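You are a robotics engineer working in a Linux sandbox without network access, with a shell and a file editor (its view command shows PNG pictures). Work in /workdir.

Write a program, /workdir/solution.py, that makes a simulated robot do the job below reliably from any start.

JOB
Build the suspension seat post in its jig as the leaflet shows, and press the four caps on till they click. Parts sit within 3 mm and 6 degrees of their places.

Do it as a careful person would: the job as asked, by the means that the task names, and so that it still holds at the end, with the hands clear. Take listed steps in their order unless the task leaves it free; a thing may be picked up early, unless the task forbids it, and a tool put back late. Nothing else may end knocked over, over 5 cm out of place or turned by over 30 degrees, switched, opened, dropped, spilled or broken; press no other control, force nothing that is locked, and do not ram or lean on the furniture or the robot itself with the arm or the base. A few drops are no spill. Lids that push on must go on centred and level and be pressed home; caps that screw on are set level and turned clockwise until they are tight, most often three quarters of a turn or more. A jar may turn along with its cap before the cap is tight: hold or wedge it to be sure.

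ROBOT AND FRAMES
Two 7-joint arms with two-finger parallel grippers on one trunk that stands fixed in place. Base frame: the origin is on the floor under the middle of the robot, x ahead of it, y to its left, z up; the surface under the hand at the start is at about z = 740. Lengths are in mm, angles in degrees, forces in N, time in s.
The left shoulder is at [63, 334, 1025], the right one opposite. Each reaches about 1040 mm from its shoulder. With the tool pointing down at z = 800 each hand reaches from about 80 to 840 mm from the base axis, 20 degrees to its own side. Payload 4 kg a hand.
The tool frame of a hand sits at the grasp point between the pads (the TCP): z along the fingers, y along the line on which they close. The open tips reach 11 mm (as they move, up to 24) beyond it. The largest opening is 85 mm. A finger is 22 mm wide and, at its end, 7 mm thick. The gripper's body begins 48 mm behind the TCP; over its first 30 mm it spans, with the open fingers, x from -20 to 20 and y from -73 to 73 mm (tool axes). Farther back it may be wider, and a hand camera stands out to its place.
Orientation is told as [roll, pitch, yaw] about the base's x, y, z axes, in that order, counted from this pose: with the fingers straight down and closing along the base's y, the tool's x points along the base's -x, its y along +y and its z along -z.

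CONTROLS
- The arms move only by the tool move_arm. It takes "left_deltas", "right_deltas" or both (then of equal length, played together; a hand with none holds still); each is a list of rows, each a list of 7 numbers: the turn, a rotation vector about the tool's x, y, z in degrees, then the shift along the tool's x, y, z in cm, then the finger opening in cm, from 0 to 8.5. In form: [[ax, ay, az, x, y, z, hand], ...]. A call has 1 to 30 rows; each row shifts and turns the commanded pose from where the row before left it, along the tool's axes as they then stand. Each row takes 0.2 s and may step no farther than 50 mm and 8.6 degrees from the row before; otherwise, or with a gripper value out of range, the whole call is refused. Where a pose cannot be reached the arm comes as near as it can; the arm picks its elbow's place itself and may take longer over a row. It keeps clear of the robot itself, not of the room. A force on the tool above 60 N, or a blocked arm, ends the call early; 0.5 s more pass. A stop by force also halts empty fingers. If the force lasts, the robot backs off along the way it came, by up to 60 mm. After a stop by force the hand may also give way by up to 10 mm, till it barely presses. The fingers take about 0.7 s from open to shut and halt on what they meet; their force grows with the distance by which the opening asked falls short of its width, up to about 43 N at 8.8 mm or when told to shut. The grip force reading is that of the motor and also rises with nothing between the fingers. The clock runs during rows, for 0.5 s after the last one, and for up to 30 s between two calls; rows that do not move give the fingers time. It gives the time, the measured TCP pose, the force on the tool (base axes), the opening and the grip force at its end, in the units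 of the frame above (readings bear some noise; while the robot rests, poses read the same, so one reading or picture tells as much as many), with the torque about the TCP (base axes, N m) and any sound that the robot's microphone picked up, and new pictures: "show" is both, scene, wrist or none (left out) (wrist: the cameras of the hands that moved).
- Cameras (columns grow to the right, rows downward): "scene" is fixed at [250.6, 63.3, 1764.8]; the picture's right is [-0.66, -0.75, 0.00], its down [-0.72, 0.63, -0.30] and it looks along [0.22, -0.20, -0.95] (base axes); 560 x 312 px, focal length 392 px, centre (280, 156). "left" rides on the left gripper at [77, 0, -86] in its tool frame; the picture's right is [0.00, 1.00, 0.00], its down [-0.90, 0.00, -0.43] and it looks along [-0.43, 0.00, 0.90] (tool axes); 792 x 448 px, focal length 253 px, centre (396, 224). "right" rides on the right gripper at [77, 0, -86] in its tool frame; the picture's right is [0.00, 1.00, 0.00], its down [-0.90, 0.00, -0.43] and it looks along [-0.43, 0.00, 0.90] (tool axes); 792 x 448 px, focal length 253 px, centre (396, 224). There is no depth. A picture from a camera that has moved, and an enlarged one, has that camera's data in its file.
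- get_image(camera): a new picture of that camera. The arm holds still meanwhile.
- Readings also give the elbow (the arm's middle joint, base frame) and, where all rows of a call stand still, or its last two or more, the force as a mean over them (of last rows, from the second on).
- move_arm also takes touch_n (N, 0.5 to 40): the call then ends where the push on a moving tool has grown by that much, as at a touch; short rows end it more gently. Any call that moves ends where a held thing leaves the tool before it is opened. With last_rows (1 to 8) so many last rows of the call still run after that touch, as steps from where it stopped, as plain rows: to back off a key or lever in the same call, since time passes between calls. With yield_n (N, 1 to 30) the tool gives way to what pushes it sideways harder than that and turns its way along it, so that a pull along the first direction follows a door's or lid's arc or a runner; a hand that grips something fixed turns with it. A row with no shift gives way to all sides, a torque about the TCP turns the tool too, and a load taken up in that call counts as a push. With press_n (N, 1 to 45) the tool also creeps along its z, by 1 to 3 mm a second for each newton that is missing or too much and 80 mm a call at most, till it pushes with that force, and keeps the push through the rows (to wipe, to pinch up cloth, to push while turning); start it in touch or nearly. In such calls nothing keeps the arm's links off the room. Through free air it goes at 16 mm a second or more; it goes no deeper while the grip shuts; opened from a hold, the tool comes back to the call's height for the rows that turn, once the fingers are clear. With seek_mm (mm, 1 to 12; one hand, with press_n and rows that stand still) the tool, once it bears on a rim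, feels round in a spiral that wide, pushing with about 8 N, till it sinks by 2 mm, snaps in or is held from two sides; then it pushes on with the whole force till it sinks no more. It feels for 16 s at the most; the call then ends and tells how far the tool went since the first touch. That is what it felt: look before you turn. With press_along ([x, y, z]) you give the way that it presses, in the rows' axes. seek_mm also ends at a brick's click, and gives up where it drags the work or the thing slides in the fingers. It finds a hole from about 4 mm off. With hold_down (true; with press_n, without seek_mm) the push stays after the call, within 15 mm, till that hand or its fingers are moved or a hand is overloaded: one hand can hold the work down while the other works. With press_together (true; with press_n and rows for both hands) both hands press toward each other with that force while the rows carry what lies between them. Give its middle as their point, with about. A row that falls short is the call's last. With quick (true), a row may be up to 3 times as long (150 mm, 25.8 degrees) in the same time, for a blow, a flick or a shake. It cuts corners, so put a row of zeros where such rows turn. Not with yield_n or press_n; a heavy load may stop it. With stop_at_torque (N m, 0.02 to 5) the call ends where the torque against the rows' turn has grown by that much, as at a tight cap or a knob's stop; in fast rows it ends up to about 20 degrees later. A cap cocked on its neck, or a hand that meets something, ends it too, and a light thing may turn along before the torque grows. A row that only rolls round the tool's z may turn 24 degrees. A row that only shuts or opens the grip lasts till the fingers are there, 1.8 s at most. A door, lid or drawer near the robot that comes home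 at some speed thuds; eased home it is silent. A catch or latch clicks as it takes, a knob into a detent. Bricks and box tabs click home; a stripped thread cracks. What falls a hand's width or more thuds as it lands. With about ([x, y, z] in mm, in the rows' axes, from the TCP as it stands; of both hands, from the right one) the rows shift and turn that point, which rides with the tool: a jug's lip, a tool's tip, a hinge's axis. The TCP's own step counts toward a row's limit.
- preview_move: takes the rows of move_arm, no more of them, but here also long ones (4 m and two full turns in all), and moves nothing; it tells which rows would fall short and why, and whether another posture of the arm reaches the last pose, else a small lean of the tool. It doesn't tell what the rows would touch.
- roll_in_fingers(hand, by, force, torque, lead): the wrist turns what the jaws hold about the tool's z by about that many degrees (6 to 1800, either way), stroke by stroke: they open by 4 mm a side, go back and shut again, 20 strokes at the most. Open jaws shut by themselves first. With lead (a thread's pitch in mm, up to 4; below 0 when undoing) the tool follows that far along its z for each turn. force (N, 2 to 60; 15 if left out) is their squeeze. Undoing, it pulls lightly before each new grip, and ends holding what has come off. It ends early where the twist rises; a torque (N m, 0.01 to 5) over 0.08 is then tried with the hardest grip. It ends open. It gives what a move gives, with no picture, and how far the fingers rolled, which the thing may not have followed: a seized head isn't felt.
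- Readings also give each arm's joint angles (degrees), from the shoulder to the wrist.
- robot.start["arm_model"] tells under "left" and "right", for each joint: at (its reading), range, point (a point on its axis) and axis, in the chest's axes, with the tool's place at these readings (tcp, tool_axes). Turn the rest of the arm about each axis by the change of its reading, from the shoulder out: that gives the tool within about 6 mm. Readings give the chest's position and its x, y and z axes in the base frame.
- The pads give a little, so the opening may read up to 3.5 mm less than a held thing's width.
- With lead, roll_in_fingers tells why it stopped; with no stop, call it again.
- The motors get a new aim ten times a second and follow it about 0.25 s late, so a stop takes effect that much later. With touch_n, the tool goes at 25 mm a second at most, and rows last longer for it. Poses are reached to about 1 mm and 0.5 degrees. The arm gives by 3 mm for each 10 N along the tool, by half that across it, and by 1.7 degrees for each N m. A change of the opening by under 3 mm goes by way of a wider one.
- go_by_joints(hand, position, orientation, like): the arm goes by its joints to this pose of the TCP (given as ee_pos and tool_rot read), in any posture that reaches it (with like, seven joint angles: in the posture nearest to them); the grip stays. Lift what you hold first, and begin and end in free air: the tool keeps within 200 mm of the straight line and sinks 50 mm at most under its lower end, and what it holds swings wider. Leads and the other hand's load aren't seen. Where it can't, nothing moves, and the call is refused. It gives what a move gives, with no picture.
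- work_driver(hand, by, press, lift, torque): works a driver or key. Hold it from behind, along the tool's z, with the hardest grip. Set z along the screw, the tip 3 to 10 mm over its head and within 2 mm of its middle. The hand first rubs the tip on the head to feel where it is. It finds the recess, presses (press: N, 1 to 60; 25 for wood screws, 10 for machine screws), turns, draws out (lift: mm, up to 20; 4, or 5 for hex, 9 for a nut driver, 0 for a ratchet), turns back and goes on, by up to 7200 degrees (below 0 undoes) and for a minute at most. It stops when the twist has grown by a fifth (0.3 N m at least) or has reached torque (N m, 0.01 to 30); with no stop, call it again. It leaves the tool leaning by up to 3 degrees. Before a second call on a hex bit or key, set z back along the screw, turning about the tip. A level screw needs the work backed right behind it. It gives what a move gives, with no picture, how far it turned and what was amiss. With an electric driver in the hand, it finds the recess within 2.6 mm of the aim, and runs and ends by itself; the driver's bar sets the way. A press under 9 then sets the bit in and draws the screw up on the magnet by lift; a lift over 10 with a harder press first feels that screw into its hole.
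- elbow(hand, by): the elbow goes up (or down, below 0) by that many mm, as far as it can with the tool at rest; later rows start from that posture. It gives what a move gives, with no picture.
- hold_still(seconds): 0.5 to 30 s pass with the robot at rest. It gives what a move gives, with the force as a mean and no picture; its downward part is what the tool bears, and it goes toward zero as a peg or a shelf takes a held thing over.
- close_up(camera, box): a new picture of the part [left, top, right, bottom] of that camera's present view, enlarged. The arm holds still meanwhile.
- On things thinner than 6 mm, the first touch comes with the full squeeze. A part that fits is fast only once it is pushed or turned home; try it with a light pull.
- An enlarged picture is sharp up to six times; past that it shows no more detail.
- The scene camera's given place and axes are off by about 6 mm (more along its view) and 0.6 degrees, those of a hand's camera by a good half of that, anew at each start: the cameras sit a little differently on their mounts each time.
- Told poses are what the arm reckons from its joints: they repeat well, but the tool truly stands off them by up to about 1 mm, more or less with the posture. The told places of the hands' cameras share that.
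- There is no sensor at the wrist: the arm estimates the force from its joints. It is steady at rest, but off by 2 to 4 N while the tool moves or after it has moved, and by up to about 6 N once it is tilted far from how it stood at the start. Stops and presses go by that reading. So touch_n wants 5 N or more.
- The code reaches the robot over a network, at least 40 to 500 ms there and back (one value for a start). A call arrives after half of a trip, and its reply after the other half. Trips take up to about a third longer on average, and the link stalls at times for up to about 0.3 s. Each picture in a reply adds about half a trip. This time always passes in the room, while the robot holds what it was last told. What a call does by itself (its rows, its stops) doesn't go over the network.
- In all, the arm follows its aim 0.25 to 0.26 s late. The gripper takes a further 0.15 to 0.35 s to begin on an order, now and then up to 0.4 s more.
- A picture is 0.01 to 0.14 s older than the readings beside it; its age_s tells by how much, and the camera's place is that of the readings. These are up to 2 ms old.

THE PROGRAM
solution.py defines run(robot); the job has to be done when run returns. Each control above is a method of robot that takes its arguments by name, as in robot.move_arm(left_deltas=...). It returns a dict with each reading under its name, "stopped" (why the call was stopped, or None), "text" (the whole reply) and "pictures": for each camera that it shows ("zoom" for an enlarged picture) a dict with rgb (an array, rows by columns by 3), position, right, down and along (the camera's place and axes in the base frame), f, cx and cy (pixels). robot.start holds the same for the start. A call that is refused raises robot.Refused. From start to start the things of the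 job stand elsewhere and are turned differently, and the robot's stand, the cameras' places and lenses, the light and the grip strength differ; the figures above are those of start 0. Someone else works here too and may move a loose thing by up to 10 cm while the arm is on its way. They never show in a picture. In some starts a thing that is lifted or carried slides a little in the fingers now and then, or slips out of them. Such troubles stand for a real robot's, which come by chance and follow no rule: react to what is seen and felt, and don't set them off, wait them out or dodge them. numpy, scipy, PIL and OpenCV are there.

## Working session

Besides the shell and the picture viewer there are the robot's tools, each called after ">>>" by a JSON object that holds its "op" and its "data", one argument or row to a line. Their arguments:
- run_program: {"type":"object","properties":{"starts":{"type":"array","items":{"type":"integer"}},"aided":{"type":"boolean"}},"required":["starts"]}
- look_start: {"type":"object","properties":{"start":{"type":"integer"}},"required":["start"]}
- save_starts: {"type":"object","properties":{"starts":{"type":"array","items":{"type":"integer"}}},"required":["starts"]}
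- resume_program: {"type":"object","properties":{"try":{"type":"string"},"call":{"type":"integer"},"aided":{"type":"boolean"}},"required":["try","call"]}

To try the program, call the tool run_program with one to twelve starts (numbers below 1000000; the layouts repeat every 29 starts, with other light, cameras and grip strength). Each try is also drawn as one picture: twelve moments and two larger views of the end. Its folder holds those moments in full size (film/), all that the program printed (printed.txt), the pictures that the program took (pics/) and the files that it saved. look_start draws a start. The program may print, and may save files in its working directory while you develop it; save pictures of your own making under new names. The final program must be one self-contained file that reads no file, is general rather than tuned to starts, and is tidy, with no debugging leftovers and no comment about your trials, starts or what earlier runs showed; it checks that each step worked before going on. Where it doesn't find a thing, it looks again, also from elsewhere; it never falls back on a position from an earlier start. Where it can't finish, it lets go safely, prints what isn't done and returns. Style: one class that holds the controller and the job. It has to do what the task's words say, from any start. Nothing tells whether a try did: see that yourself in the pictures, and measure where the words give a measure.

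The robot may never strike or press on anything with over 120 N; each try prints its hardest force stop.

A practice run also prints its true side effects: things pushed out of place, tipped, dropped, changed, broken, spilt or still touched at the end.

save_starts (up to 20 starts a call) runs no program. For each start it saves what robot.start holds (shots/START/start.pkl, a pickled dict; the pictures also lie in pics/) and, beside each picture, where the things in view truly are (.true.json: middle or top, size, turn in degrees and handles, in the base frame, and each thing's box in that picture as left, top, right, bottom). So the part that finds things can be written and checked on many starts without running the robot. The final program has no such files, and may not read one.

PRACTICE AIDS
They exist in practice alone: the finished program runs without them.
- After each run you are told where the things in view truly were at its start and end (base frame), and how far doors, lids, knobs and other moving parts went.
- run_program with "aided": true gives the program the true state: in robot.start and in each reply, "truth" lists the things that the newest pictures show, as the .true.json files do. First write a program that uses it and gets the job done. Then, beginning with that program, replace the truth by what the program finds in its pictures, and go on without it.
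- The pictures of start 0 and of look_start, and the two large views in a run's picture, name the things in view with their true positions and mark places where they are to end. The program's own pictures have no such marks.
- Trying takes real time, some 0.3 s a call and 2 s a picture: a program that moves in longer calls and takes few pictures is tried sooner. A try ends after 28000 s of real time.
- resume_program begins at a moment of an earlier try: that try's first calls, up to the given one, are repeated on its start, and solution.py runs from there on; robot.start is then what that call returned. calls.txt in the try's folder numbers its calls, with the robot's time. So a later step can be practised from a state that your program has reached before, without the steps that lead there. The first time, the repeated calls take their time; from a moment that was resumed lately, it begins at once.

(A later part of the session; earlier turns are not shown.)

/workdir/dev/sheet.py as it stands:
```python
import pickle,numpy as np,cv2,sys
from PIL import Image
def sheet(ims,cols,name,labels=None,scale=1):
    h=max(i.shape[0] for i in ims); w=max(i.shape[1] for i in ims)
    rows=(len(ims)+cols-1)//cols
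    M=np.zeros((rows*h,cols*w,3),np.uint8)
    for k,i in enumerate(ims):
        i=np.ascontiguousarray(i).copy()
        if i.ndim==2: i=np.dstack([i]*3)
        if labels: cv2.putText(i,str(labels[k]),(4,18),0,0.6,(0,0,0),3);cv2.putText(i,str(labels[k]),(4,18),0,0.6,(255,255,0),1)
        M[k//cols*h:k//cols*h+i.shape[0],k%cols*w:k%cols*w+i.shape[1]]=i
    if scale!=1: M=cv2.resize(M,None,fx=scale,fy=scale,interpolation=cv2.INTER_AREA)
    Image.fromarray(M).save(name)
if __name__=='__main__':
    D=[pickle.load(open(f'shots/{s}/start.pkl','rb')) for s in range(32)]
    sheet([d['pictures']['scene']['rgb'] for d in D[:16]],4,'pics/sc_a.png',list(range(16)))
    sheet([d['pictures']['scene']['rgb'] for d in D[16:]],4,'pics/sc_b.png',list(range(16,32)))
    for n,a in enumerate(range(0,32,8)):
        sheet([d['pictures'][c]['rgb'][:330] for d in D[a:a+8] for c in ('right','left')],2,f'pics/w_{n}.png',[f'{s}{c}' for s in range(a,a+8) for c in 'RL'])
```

```bash
cd /workdir && ls pics runs/009_start1 runs/009_start1/film && cat runs/009_start1/printed.txt | cut -c1-260 | head -60
```

```text
pics:
a.png
b.png
c.png
leaf.png
sc_a.png
sc_b.png
w_0.png
w_1.png
w_2.png
w_3.png

runs/009_start1:
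calls.txt
film
film.png
pics
printed.txt
shots.pkl
solution.py

runs/009_start1/film:
00_0s.png
01_26s.png
02_62s.png
03_86s.png
04_104s.png
05_133s.png
06_182s.png
07_210s.png
08_248s.png
09_296s.png
10_410s.png
11_441s.png
l t 3.0 want [400. 450. 950.] got [399.6, 450.5, 950.6] [0.0, 0.1, 60.1] F [2.2, -0.7, -1.3] w 85.3 0.2  
   ik [-20.  14.  -0. 110.   0.  56. 140.] 0.0 35 real [-21.4, 13.6, -2.0, 109.9, 0.5, 56.5, 139.2]
r t 8.2 want [380.   77.8 900. ] got [379.7, 78.1, 900.0] [0.1, 0.1, -30.1] F [0.5, 0.7, 1.6] w 85.3 0.0  
   ik [52. 36. -0. 84. -0. 60. 98.] 0.0 57 real [52.7, 35.7, 1.7, 84.3, -1.3, 60.0, 99.1]
r t 9.4 want [380.   77.8 880. ] got [380.0, 77.5, 880.1] [0.1, 0.1, -30.1] F [0.2, -1.0, 1.2] w 85.3 0.0  
r t 13.0 want [380.   77.8 880. ] got [379.7, 77.6, 879.6] [0.0, -0.1, -110.0] F [-1.0, -1.2, -0.1] w 85.3 0.1  
r t 16.9 want [380.   77.8 880. ] got [379.8, 77.7, 880.6] [-0.2, 0.1, 169.9] F [-0.4, 0.0, 0.8] w 85.3 0.0  
r t 20.8 want [349.2  -6.8 880. ] got [349.0, -7.2, 880.0] [-0.1, 0.2, -110.1] F [-1.2, 0.2, 0.7] w 85.3 0.1  
r t 23.5 want [ 348. -209.  860.] got [347.9, -209.4, 860.0] [0.1, 0.3, -90.0] F [-0.4, -0.1, 2.0] w 30.3 0.0  
r t 25.7 want [ 348. -132.  860.] got [347.9, -131.7, 859.2] [0.1, -0.1, -90.2] F [0.8, -0.4, -1.2] w 30.3 0.0  
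r t 27.9 want [ 348. -132.  801.] got [347.5, -132.4, 800.5] [0.0, -0.1, -90.2] F [0.1, -0.2, 0.1] w 30.3 0.0  
r t 29.5 want [ 348. -132.  801.] got [347.7, -132.3, 801.0] [0.1, 0.0, -90.2] F [-1.1, -0.4, -0.1] w 9.9 40.9  
r t 30.9 want [ 348. -132.  880.] got [348.4, -132.2, 879.9] [0.1, -0.1, -90.2] F [0.0, 0.5, 0.0] w 9.9 41.0  
r t 33.4 want [341.2 109.5 880. ] got [340.9, 101.9, 880.9] [0.1, 0.0, -90.1] F [-0.6, -0.1, 0.4] w 0.0 28.6 STOP stopped in row 6 (right hand): the held thing left the tool; the comma 
r t 34.8 want [341.2 109.5 823. ] got [341.4, 108.2, 822.5] [0.1, -0.1, -90.2] F [1.2, 1.5, -0.8] w 0.0 28.9  
r t 35.9 want [341.2 109.5 823. ] got [340.9, 109.5, 823.2] [0.1, 0.0, -90.2] F [0.6, -0.9, -1.7] w 0.0 29.1  
r t 38.8 want [341.2 109.5 807. ] got [341.8, 109.7, 806.8] [0.1, 0.0, -90.2] F [-0.8, 0.1, 0.7] w 0.0 28.6  
r t 40.4 want [341.2 109.5 807. ] got [341.5, 109.5, 807.1] [0.1, 0.0, -90.2] F [-0.6, 0.0, 0.4] w 24.8 0.1  
r t 41.8 want [341.2 109.5 870. ] got [341.6, 109.3, 870.9] [0.2, 0.1, -90.2] F [-0.3, 0.4, -0.7] w 24.8 0.1  
r t 44.4 want [487. -20. 860.] got [487.3, -19.8, 860.3] [-0.2, 0.1, -89.8] F [-1.7, 0.6, 0.8] w 29.9 0.1  
r t 46.5 want [487.  57. 860.] got [487.9, 57.3, 860.4] [0.0, -0.2, -89.8] F [-0.8, 0.5, 0.3] w 29.9 0.1  
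r t 48.8 want [487.  57. 801.] got [487.5, 57.5, 801.1] [-0.1, 0.0, -89.8] F [-0.9, 0.2, 1.4] w 29.9 0.1  
r t 50.6 want [487.  57. 801.] got [487.3, 57.3, 801.1] [0.0, 0.0, -89.8] F [-1.6, -0.7, 0.1] w 9.9 40.9  
r t 51.9 want [487.  57. 880.] got [487.4, 56.7, 880.2] [-0.1, 0.0, -89.8] F [-2.5, -2.3, -1.5] w 9.9 40.4  
r t 53.5 want [389.2 109.5 880. ] got [389.8, 109.2, 880.9] [0.1, -0.1, -89.8] F [0.7, 0.5, 1.7] w 9.9 41.0  
r t 54.9 want [389.2 109.5 823. ] got [389.7, 109.4, 823.5] [0.0, 0.1, -89.8] F [-0.1, 1.6, 0.3] w 9.9 40.6  
r t 56.1 want [389.2 109.5 823. ] got [389.2, 109.8, 822.3] [-0.1, 0.0, -90.2] F [-2.1, 0.1, 0.2] w 9.9 40.7  
r t 58.9 want [389.2 109.5 807. ] got [389.5, 109.8, 807.9] [-0.1, 0.0, -90.3] F [-1.7, -1.1, 4.3] w 9.9 40.8  
r t 60.5 want [389.2 109.5 807. ] got [389.4, 109.9, 806.1] [-0.1, 0.0, -90.3] F [-0.6, -0.1, 1.2] w 24.5 0.1  
r t 61.9 want [389.2 109.5 870. ] got [388.5, 109.7, 869.6] [0.0, 0.0, -90.3] F [-1.6, 0.4, -0.7] w 24.5 0.1  
r t 65.2 want [ 295. -206.  860.] got [293.5, -205.6, 860.7] [0.0, 0.1, -90.3] F [-0.7, 0.4, -0.3] w 29.6 0.0  
r t 67.5 want [ 295. -129.  860.] got [294.4, -127.9, 860.2] [-0.1, -0.1, -90.2] F [-0.8, 0.3, 2.0] w 29.6 0.1  
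r t 69.8 want [ 295. -129.  801.] got [294.4, -128.5, 800.9] [-0.1, -0.1, -90.2] F [-1.3, 2.3, 1.0] w 29.6 0.0  
r t 71.6 want [ 295. -129.  801.] got [294.2, -129.0, 800.6] [-0.1, 0.0, -90.3] F [0.3, 0.6, 1.0] w 9.9 40.6  
r t 73.0 want [ 295. -129.  880.] got [293.8, -128.8, 880.4] [-0.1, 0.0, -90.3] F [-0.3, 0.7, -0.4] w 9.9 40.9  
r t 75.0 want [370.8  46.1 880. ] got [369.9, 46.6, 879.2] [-0.2, -0.2, -90.2] F [-0.1, -0.4, -2.6] w 9.9 40.7  
r t 76.3 want [370.8  46.1 823. ] got [370.9, 46.6, 822.7] [-0.1, 0.0, -90.3] F [-1.6, 0.2, -0.7] w 9.9 40.6  
r t 79.2 want [370.8  46.1 807. ] got [370.8, 46.3, 807.6] [-0.1, 0.0, -90.3] F [-1.8, 0.1, 3.2] w 9.9 40.9  
r t 80.8 want [370.8  46.1 807. ] got [370.6, 46.1, 806.6] [-0.1, 0.0, -90.3] F [-1.8, 1.1, 0.8] w 24.8 0.0  
r t 82.2 want [370.8  46.1 870. ] got [371.0, 46.0, 870.0] [0.0, 0.1, -90.3] F [-0.5, 1.2, 0.3] w 24.8 0.0  
r t 85.6 want [ 363. -288.  860.] got [362.2, -288.1, 861.0] [0.0, 0.1, -90.3] F [-0.8, -0.4, 0.5] w 29.6 0.1  
r t 87.7 want [ 363. -211.  860.] got [362.1, -210.7, 860.8] [0.0, -0.3, -90.2] F [-1.4, -0.1, -0.2] w 29.6 0.1  
r t 89.9 want [ 363. -211.  801.] got [362.2, -211.4, 801.1] [-0.1, -0.1, -90.3] F [-0.4, 0.9, 0.3] w 29.6 0.1  
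r t 91.7 want [ 363. -211.  801.] got [362.2, -211.2, 801.4] [-0.1, 0.0, -90.3] F [-1.3, 0.7, 1.5] w 9.9 40.9  
r t 93.0 want [ 363. -211.  880.] got [362.2, -210.7, 880.3] [-0.1, 0.0, -90.2] F [-0.3, 0.1, -0.8] w 9.9 40.7  
r t 95.2 want [418.8  46.1 880. ] got [418.1, 46.3, 879.0] [-0.1, -0.2, -90.3] F [-0.8, 0.3, 0.0] w 9.9 40.3  
r t 96.6 want [418.8  46.1 823. ] got [418.3, 46.1, 822.7] [0.0, 0.0, -90.3] F [-3.6, -0.2, 0.5] w 9.9 40.7  
r t 99.5 want [418.8  46.1 807. ] got [418.9, 46.0, 808.0] [-0.1, 0.0, -90.3] F [-0.3, -2.2, 2.2] w 9.9 41.0  
r t 101.1 want [418.8  46.1 807. ] got [418.6, 45.7, 806.6] [-0.1, 0.0, -90.3] F [-0.6, -0.8, -0.5] w 24.8 0.1  
r t 102.6 want [418.8  46.1 870. ] got [418.3, 45.7, 870.1] [0.0, 0.0, -90.3] F [-0.7, -1.3, 2.1] w 24.8 0.1  
   T pivot pin [346.0, -68.0, 777.0] 65.0 0 [752.0, 803.0]
   T pivot pin [389.0, 110.0, 784.0] -176.0 0 [759.0, 810.0]
   T pivot pin [371.0, 46.0, 784.0] 81.0 0 [759.0, 810.0]
   T pivot pin [419.0, 46.0, 784.0] -121.0 0 [759.0, 810.0]
r t 105.8 want [ 435. -125.  870.] got [434.0, -125.8, 870.1] [-0.1, 0.2, -90.2] F [-2.1, 0.6, -0.8] w 31.6 0.0  
r t 108.3 want [ 435.  -125.   784.5] got [434.1, -125.0, 784.0] [-0.2, -0.1, -90.3] F [0.2, -0.3, 0.6] w 31.6 0.2  
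r t 109.9 want [ 435.  -125.   784.5] got [434.2, -125.1, 784.7] [-0.1, 0.0, -90.3] F [0.1, 0.2, 1.0] w 19.7 41.5  
r t 111.3 want [ 435. -125.  860.] got [434.0, -125.3, 860.4] [-0.1, -0.1, -90.3] F [-1.9, -0.1, 0.2] w 19.7 40.9  
r t 113.3 want [356.   77.8 860. ] got [355.2, 78.2, 859.7] [0.0, -0.2, -65.0] F [-0.5, -0.2, -0.6] w 19.7 40.9  
r t 114.5 want [356.   77.8 839. ] got [356.1, 77.8, 838.8] [-0.1, 0.0, -65.1] F [0.2, 0.3, 0.2] w 19.7 40.9  
```

View /workdir/runs/009_start1/film.png

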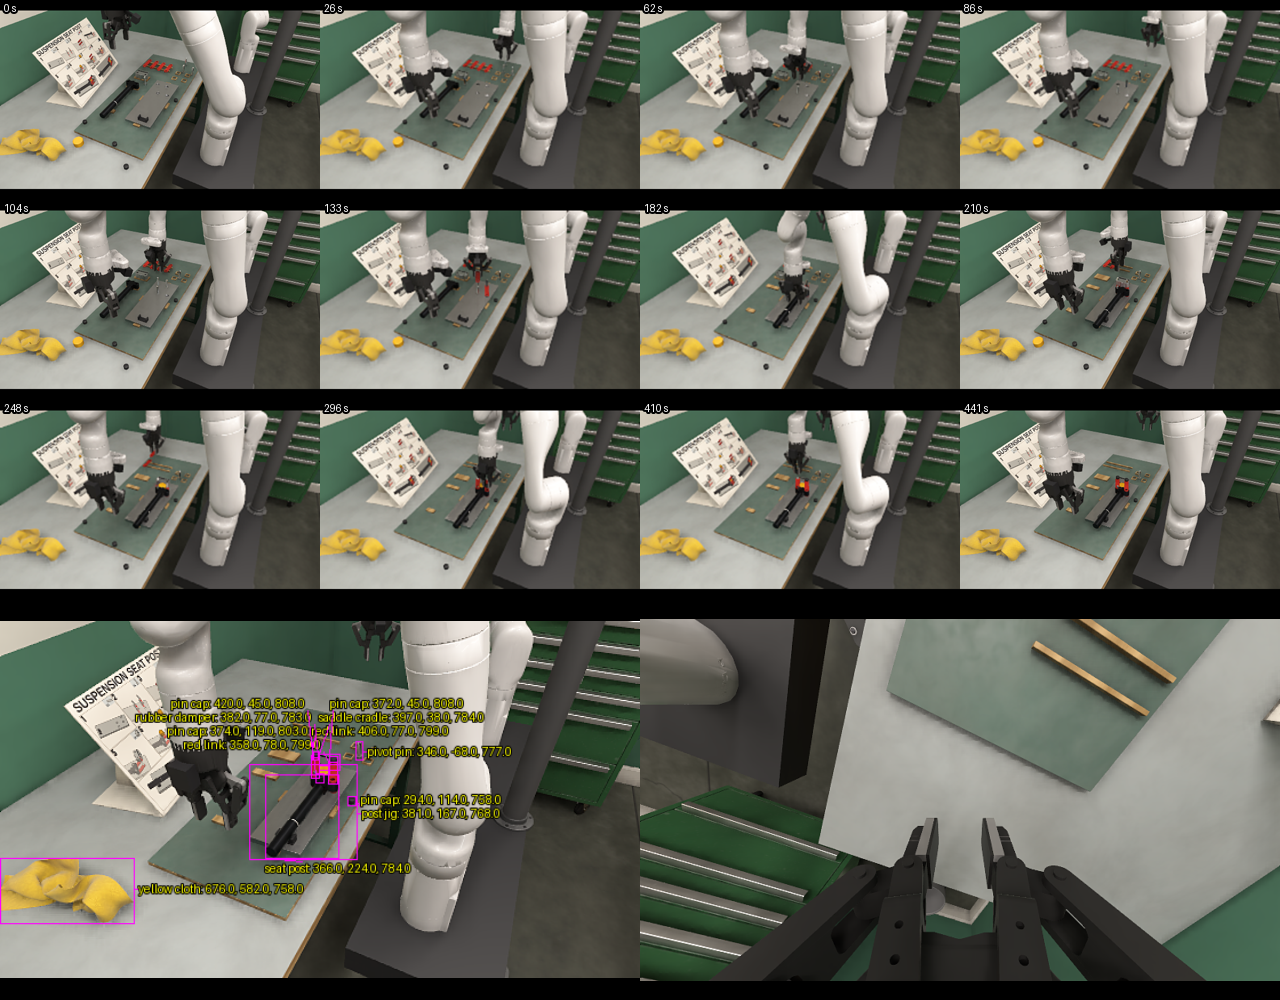

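View /workdir/pics/sc_a.png

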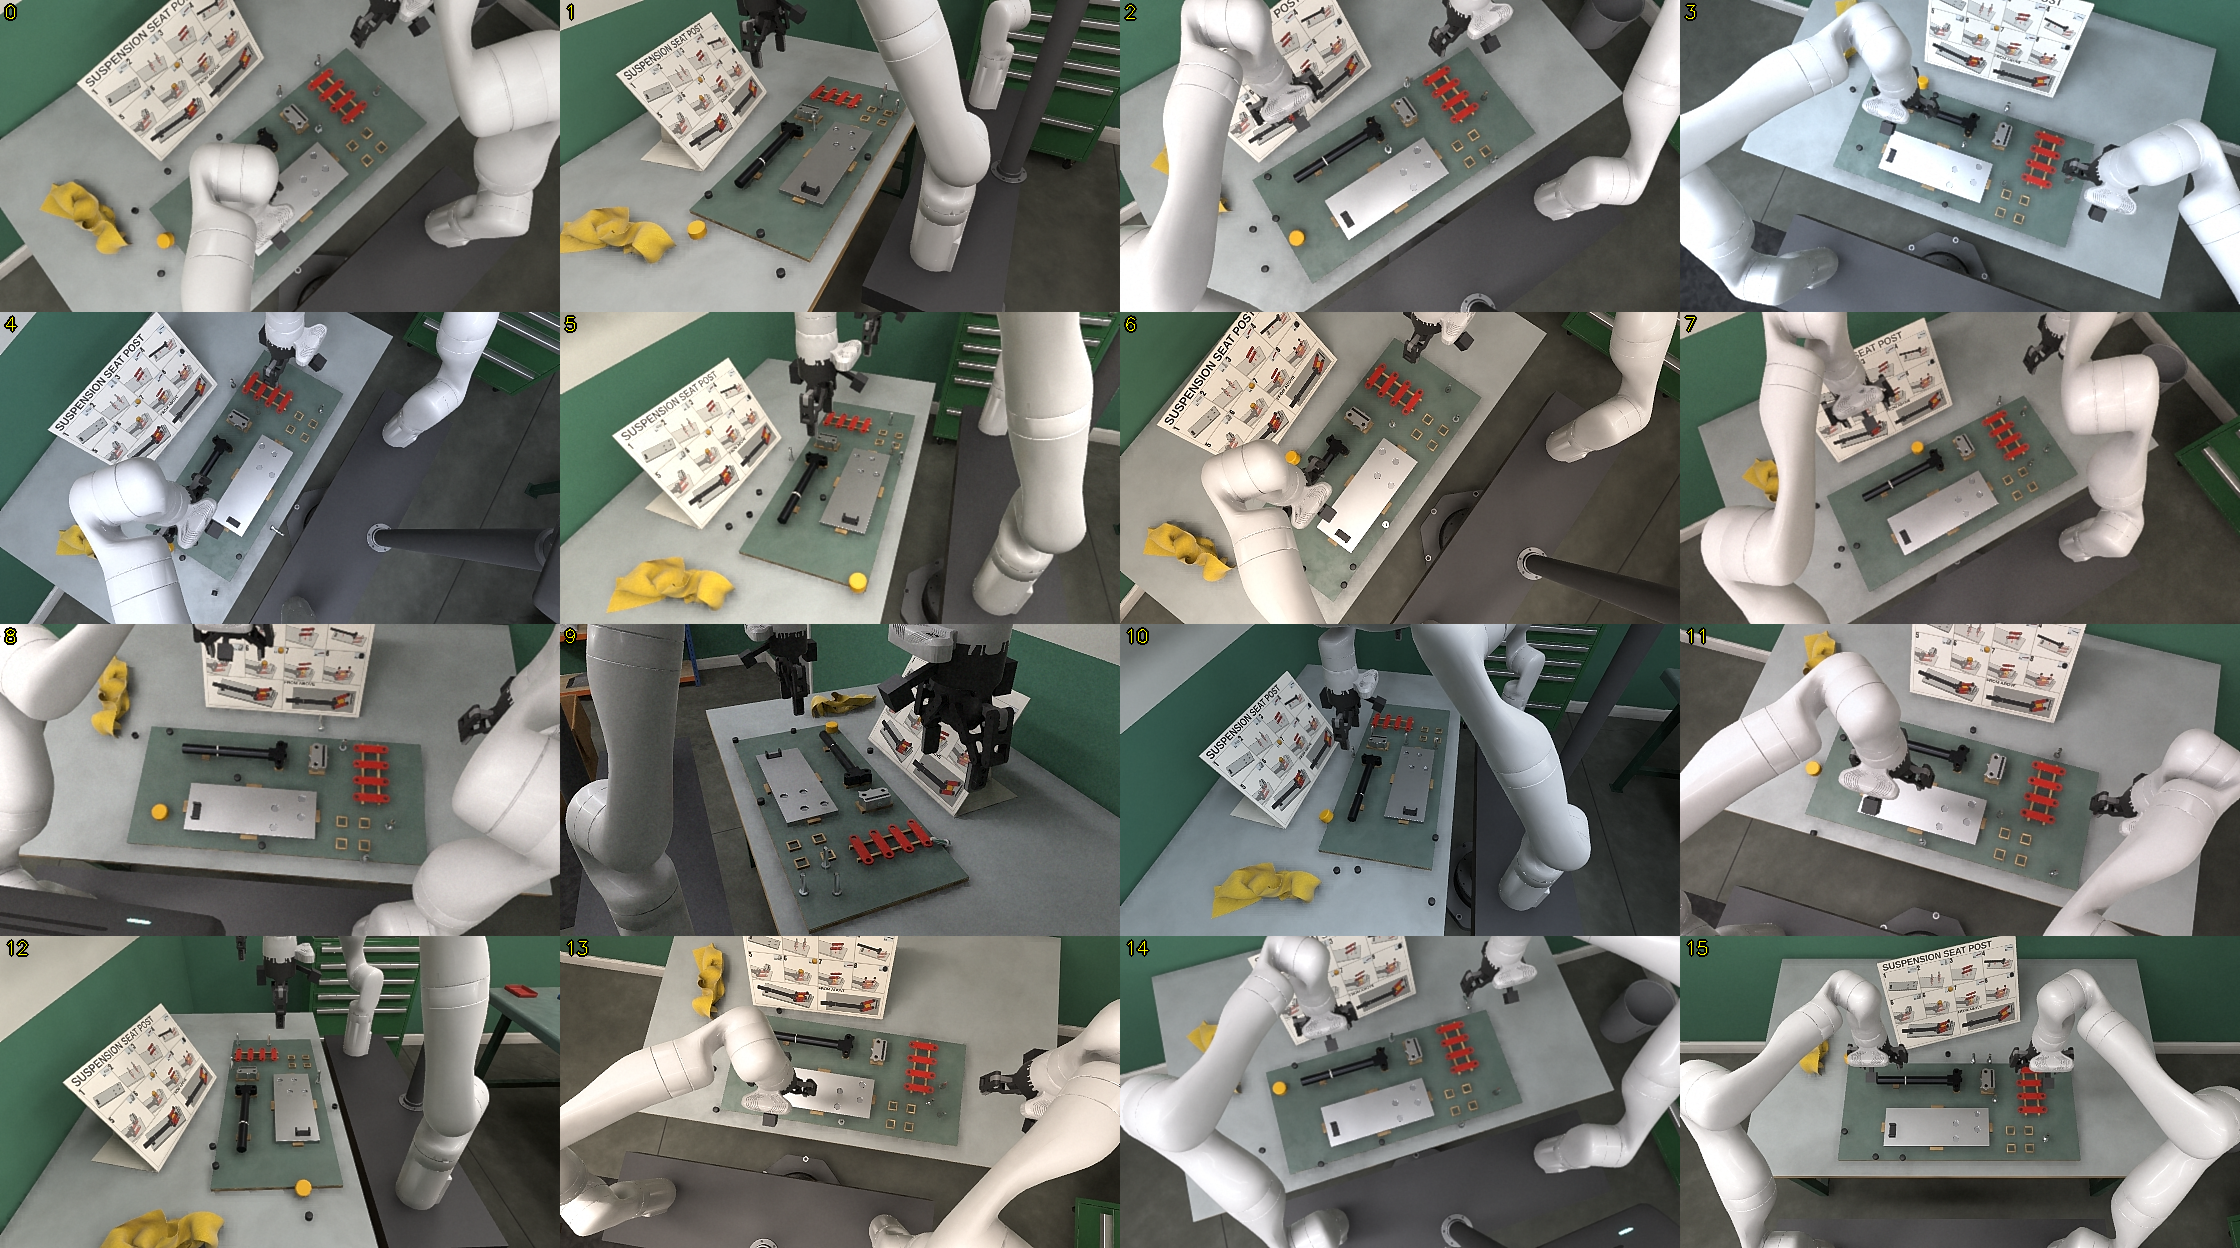

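```bash
cd /workdir && python - <<'E'
import pickle,sys
sys.path.insert(0,'dev')
from sheet import sheet
P=pickle.load(open('runs/009_start1/shots.pkl','rb'))
print(list(P))
ks=['calR0','calR1','calR2','calR3','pin1_top','pin1_pre','pin1_hand','pin1_after','link0_pre','link1_hand','link1_after','post_pre']
sheet([P[k]['rgb'] for k in ks],3,'pics/a.png',ks,.8)
ks=['post_hand','post_hand2','post_after','cradle_pre','cradle_hand','cradle_after','damper_pre','damper_hand','damper_after','cap1_pre','cap1_hand','cap2_after']
sheet([P[k]['rgb'] for k in ks],3,'pics/b.png',ks,.8)
E
```

```text
['calR0', 'calR1', 'calR2', 'calR3', 'pin0_top', 'pin0_pre', 'pin0_hand', 'pin0_after', 'pin1_top', 'pin1_pre', 'pin1_hand', 'pin1_after', 'pin2_top', 'pin2_pre', 'pin2_hand', 'pin2_after', 'pin3_top', 'pin3_pre', 'pin3_hand', 'pin3_after', 'link0_pre', 'link0_hand', 'link0_after', 'link1_pre', 'link1_hand', 'link1_after', 'calL0', 'calL1', 'calL2', 'calL3', 'post_pre', 'post_hand', 'post_hand2', 'post_after', 'cradle_pre', 'cradle_hand', 'cradle_after', 'damper_pre', 'damper_hand', 'damper_after', 'link2_pre', 'link2_hand', 'link2_after', 'link3_pre', 'link3_hand', 'link3_after', 'cap0_pre', 'cap0_hand', 'cap0_mid', 'cap0_after', 'cap1_pre', 'cap1_hand', 'cap1_mid', 'cap1_after', 'cap2_pre', 'cap2_hand', 'cap2_mid', 'cap2_after', 'cap3_pre', 'cap3_hand', 'cap3_mid', 'cap3_after']
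```

View /workdir/pics/a.png

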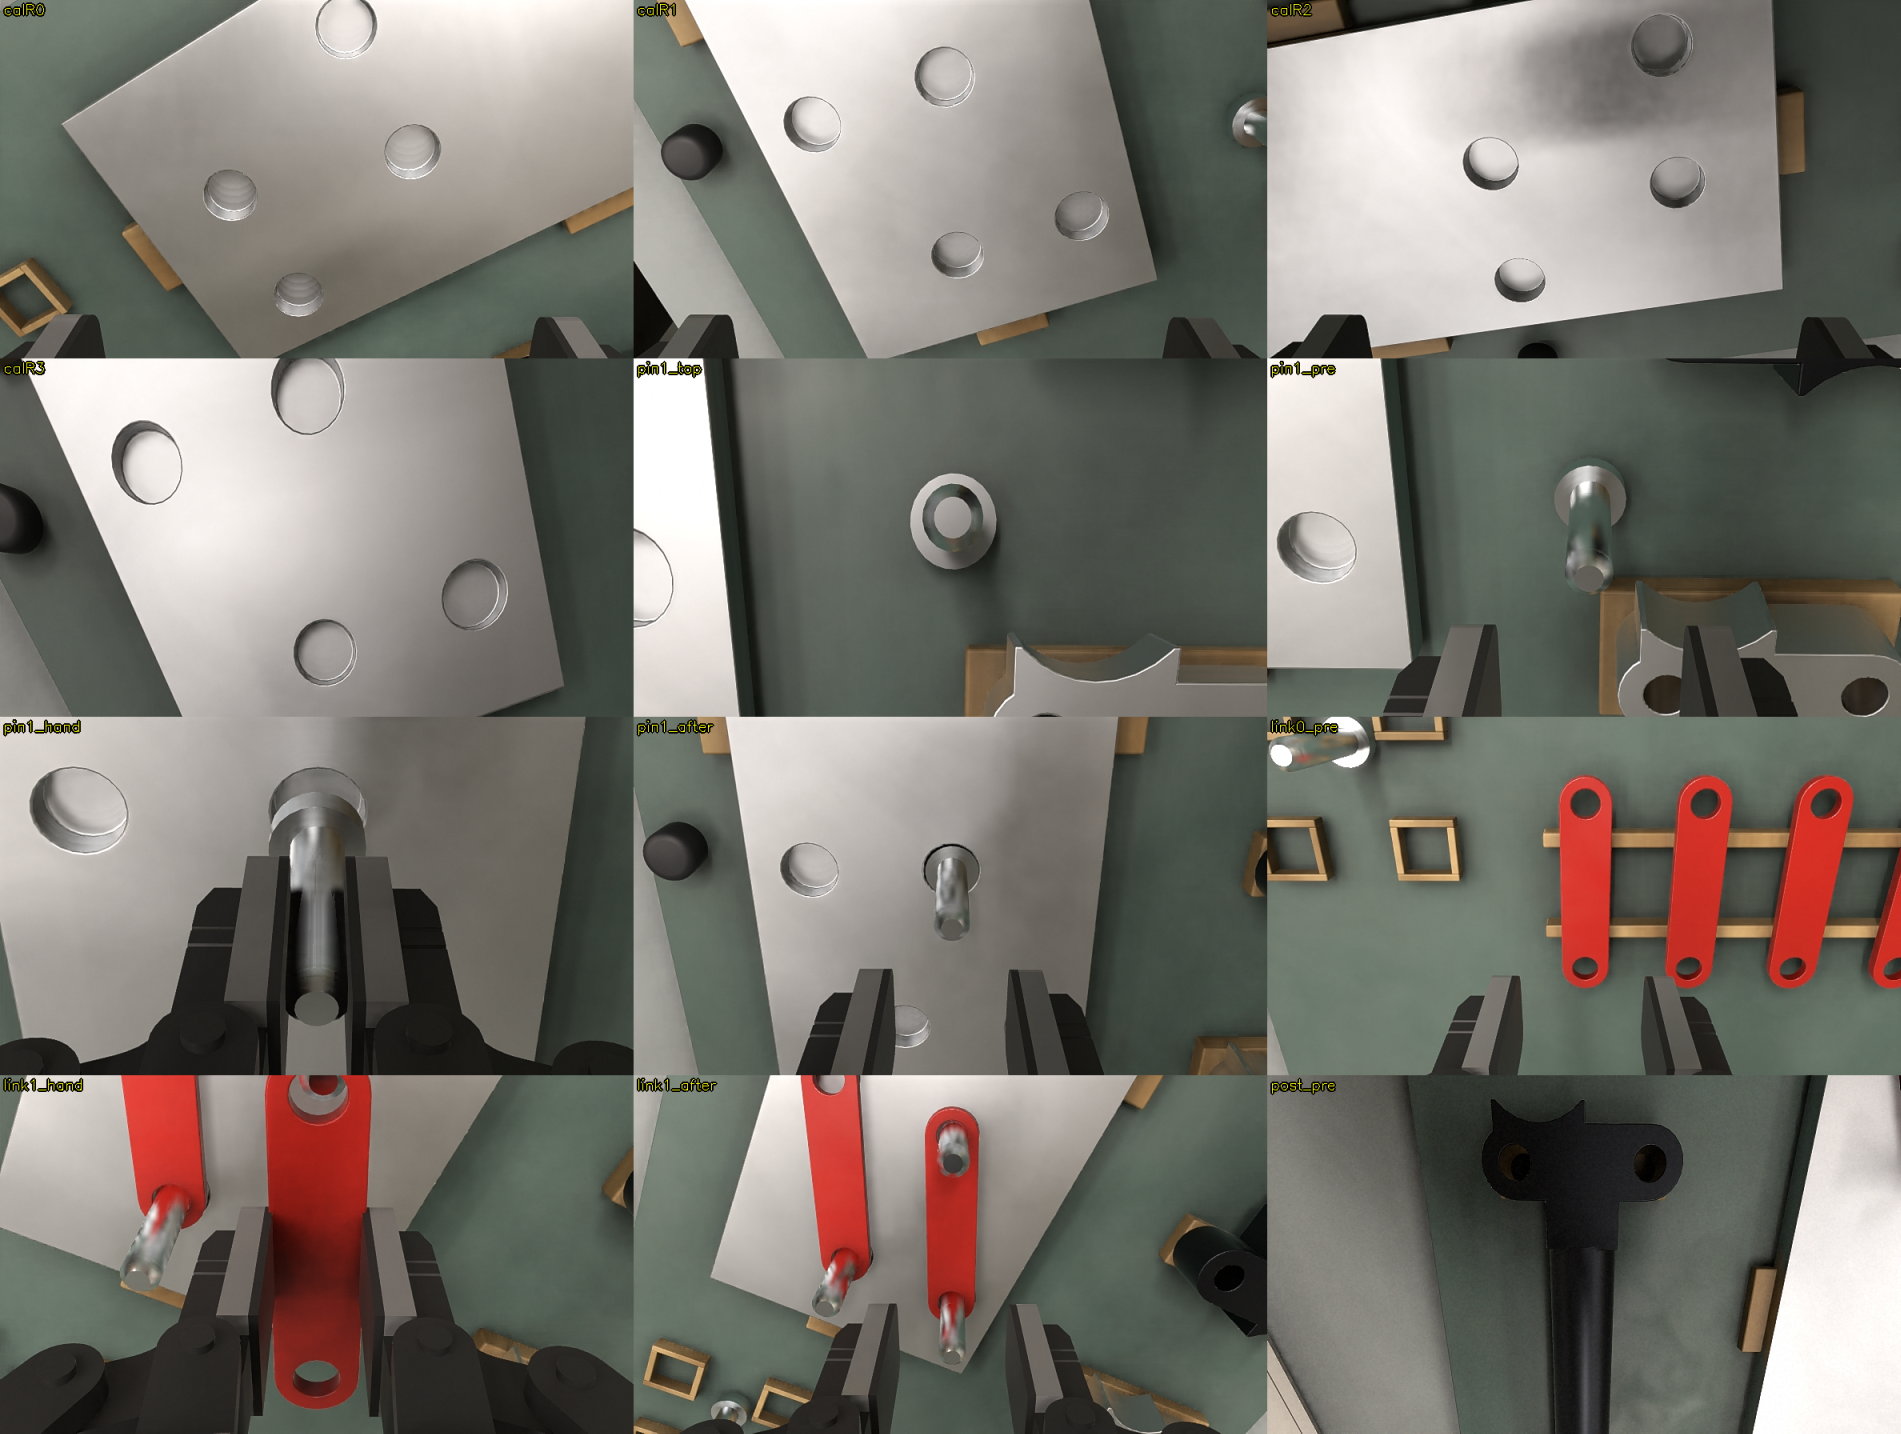

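View /workdir/pics/b.png

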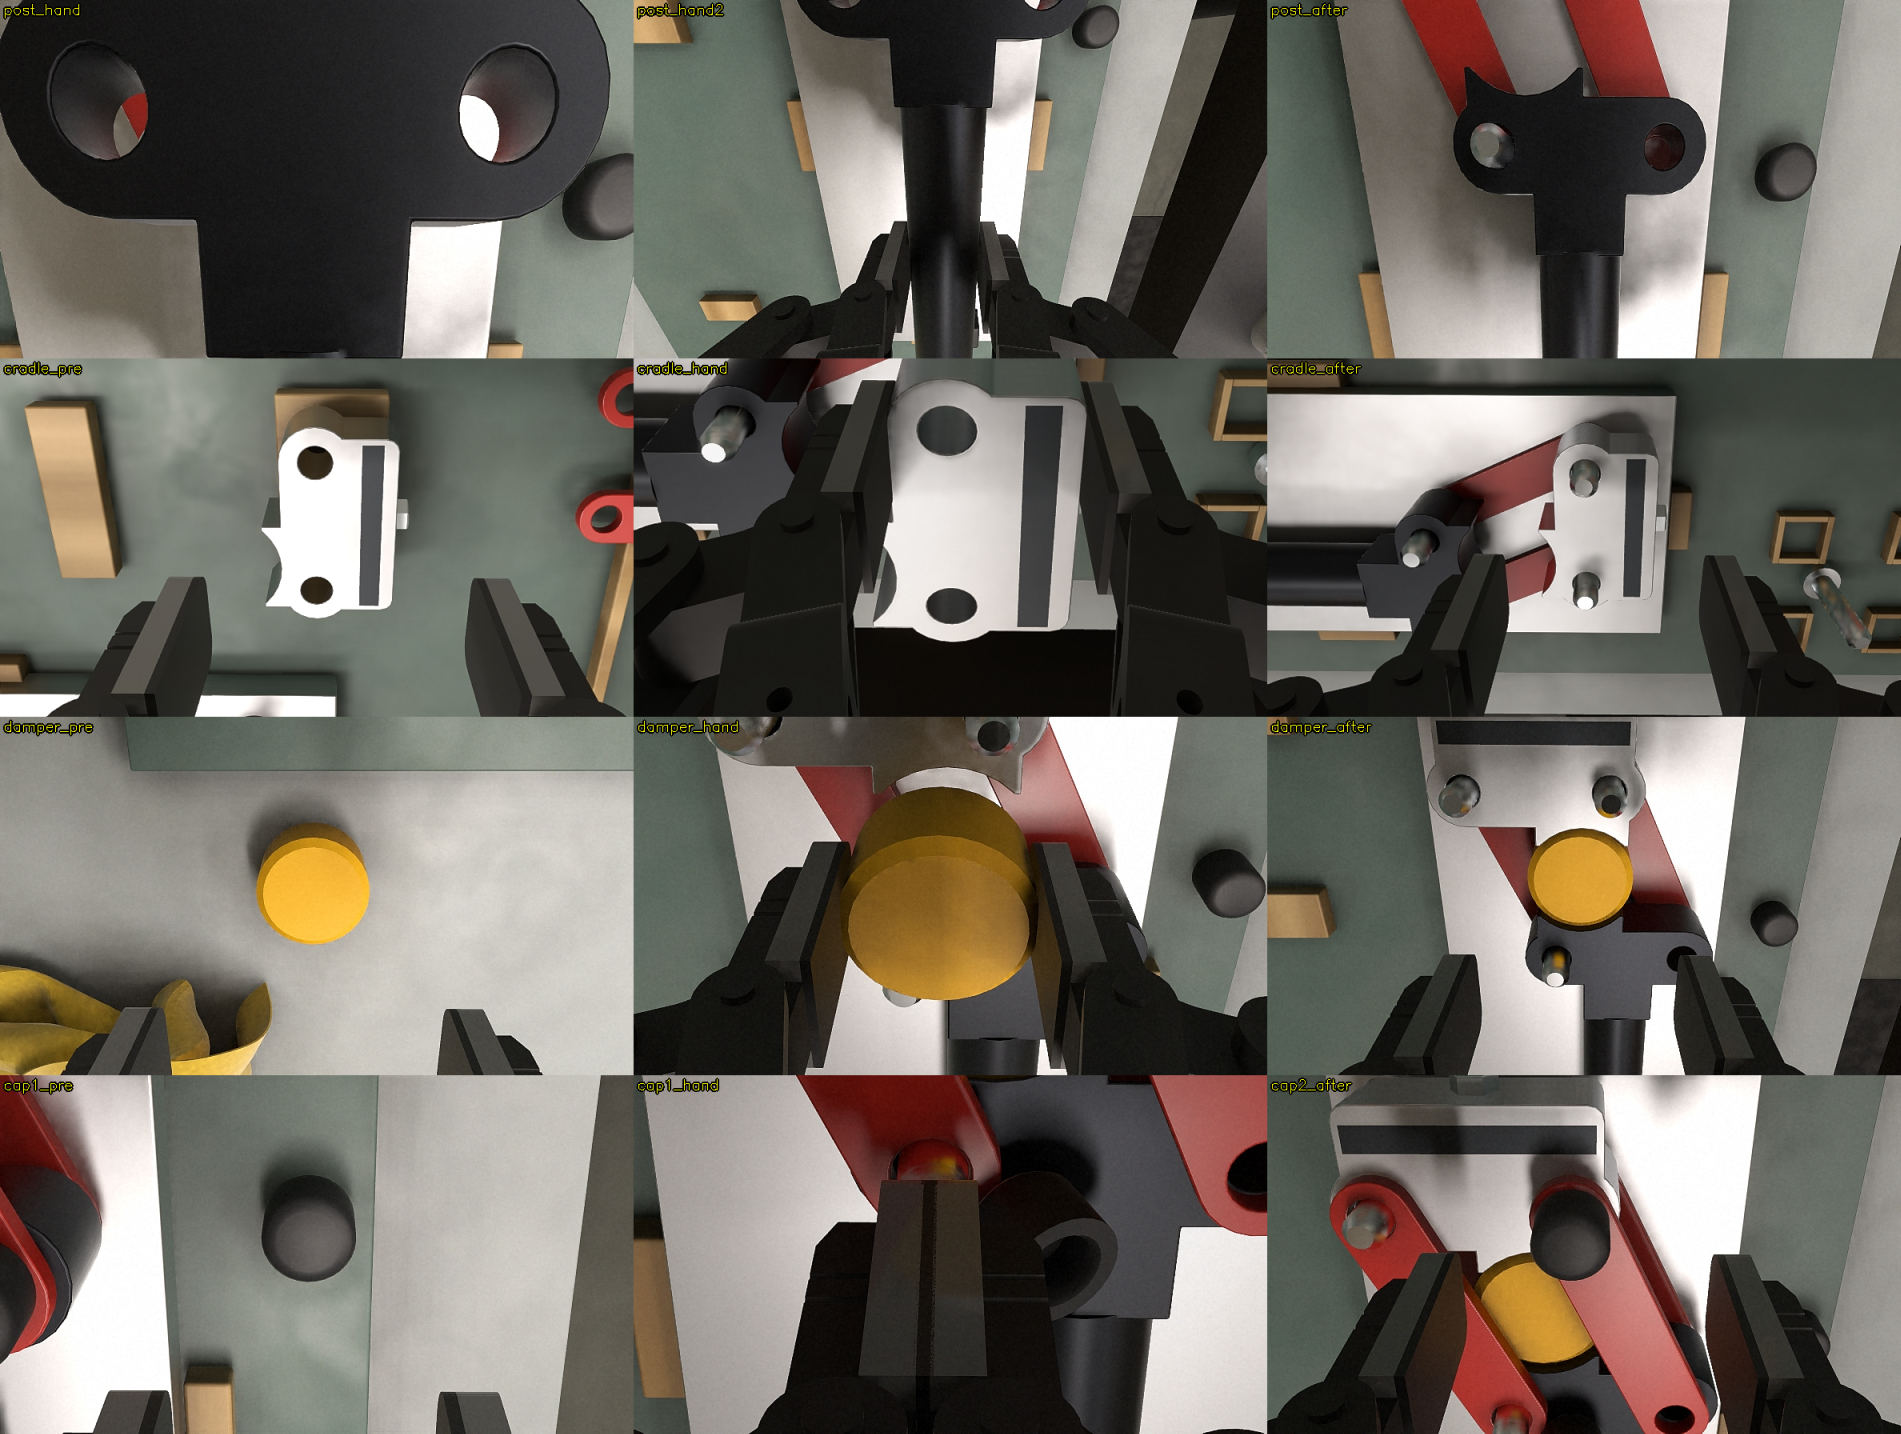

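```bash
cd /workdir && python - <<'E'
import pickle,json,numpy as np
d=pickle.load(open('shots/8/start.pkl','rb'))
print([k for k in d]); print(d['arm_model']['left'])
seen=set()
import glob
for f in sorted(glob.glob('shots/*/pics/*.true.json')):
    for t in json.load(open(f))['things']:
        if t['name'] not in seen: seen.add(t['name']); print(t)
P=pickle.load(open('runs/009_start1/shots.pkl','rb'))
print({k:(v if k not in('rgb','truth') else 0) for k,v in P['calR0'].items()})
E
sed -n 1,30p runs/009_start1/calls.txt | cut -c1-250
```

```text
['stopped', 'text', 'time', 'left_ee_pos', 'left_tool_rot', 'left_contact_force', 'left_wrist_torque', 'left_gripper_width', 'left_gripper_force', 'left_joint angles', 'left_elbow', 'right_ee_pos', 'right_tool_rot', 'right_contact_force', 'right_wrist_torque', 'right_gripper_width', 'right_gripper_force', 'right_joint angles', 'right_elbow', 'chest position', 'chest axes', 'pictures', 'arm_model']
{'at': [31.99, 41.2, -6.35, 39.13, 4.14, 99.83, 143.8], 'range': [[-175.0, 175.0], [-126.0, 126.0], [-175.0, 175.0], [2.0, 145.0], [-175.0, 175.0], [-117.0, 117.0], [-175.0, 175.0]], 'point': [[60.0, 330.0, -128.4], [62.8, 334.6, 0.0], [183.8, 266.6, 158.3], [297.5, 188.1, 317.1], [459.7, 62.1, 353.1], [544.0, 0.5, 371.1], [543.7, 0.2, 203.7]], 'axis': [[0.0, 0.0, -1.0], [0.5297, 0.8482, 0.0], [0.5586, -0.3489, 0.7525], [0.5971, 0.7989, -0.0729], [0.7967, -0.5799, 0.1705], [0.5887, 0.8083, -0.0017], [-0.0012, -0.0012, -1.0]], 'slides': [False, False, False, False, False, False, False], 'tcp': [543.5, 0.0, 61.6], 'tool_axes': [[-1.0, -0.0023, 0.0012], [-0.0023, 1.0, -0.0012], [-0.0012, -0.0012, -1.0]]}
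{'name': 'pivot pin', 'centre': [466.0, -269.0, 777.0], 'size': [18.0, 18.0, 51.0], 'yaw': 50.0, 'tilt': 0, 'foot_top_z': [752.0, 803.0], 'box': [164, 222, 200, 247]}
{'name': 'red link', 'centre': [435.0, -375.0, 763.0], 'size': [90.0, 20.0, 5.0], 'yaw': -90.0, 'tilt': 0, 'foot_top_z': [761.0, 766.0], 'box': [67, 204, 138, 218]}
{'name': 'seat post', 'centre': [530.0, -25.0, 773.0], 'size': [268.0, 72.0, 27.0], 'yaw': -90.0, 'tilt': 0, 'foot_top_z': [760.0, 787.0], 'box': [267, 247, 448, 280]}
{'name': 'saddle cradle', 'centre': [530.0, -240.0, 773.0], 'size': [50.0, 72.0, 25.0], 'yaw': 90.0, 'tilt': 0, 'foot_top_z': [761.0, 786.0], 'box': [192, 247, 239, 295]}
{'name': 'rubber damper', 'centre': [505.0, 224.0, 758.0], 'size': [38.0, 38.0, 24.0], 'yaw': 168.0, 'tilt': 28, 'foot_top_z': [737.0, 780.0], 'box': [506, 238, 535, 266]}
{'name': 'pin cap', 'centre': [451.0, 283.0, 746.0], 'size': [18.0, 18.0, 13.0], 'yaw': 173.0, 'tilt': 0, 'foot_top_z': [740.0, 753.0], 'box': [555, 209, 572, 223]}
{'name': 'post jig', 'centre': [380.0, -82.0, 768.0], 'size': [315.0, 120.0, 32.0], 'yaw': -90.0, 'tilt': 0, 'foot_top_z': [752.0, 784.0], 'box': [169, 122, 433, 215]}
{'name': 'post leaflet', 'centre': [737.0, 108.0, 873.0], 'size': [420.0, 193.0, 265.0], 'yaw': -81.0, 'tilt': 0, 'foot_top_z': [740.0, 1005.0], 'box': [173, 230, 546, 448]}
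{'name': 'post work board', 'centre': [440.0, 100.0, 750.0], 'size': [720.0, 320.0, 21.0], 'yaw': -90.0, 'tilt': 0, 'foot_top_z': [740.0, 761.0], 'box': [0, 0, 650, 220]}
{'position': array([314.3, 116.3, 966.2]), 'right': array([5.013e-01, 8.653e-01, 5.000e-04]), 'down': array([ 0.7818, -0.4532,  0.4281]), 'along': array([ 0.3706, -0.2142, -0.9037]), 'f': 759.8, 'cx': 396.0, 'cy': 285.5, 'age_s': 0.028, 'rgb': 0, 'tool': (array([380. ,  77.5, 880.1]), array([[-8.65150103e-01,  5.01512609e-01, -6.34670100e-04],
       [ 5.01509973e-01,  8.65148575e-01,  2.38527290e-03],
       [ 1.74532837e-03,  1.74532571e-03, -9.99996954e-01]])), 'truth': 0, 'width': 85.3, 'name': 'calR0'}
1 3.0 s go_by_joints
2 8.2 s go_by_joints
3 9.4 s move_arm
4 9.9 s close_up
5 13.0 s move_arm
6 13.5 s close_up
7 16.9 s move_arm
8 17.4 s close_up
9 20.8 s move_arm
10 21.3 s close_up
11 23.5 s move_arm
12 23.9 s close_up
13 25.7 s move_arm
14 26.1 s close_up
15 27.9 s move_arm
16 29.5 s move_arm
17 30.9 s move_arm
18 33.4 s move_arm
19 34.8 s move_arm
20 35.9 s move_arm
21 36.4 s close_up
22 38.8 s move_arm
23 40.4 s move_arm
24 41.8 s move_arm
25 42.2 s close_up
26 44.4 s move_arm
27 44.9 s close_up
28 46.5 s move_arm
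29 46.9 s close_up
30 48.8 s move_arm
```

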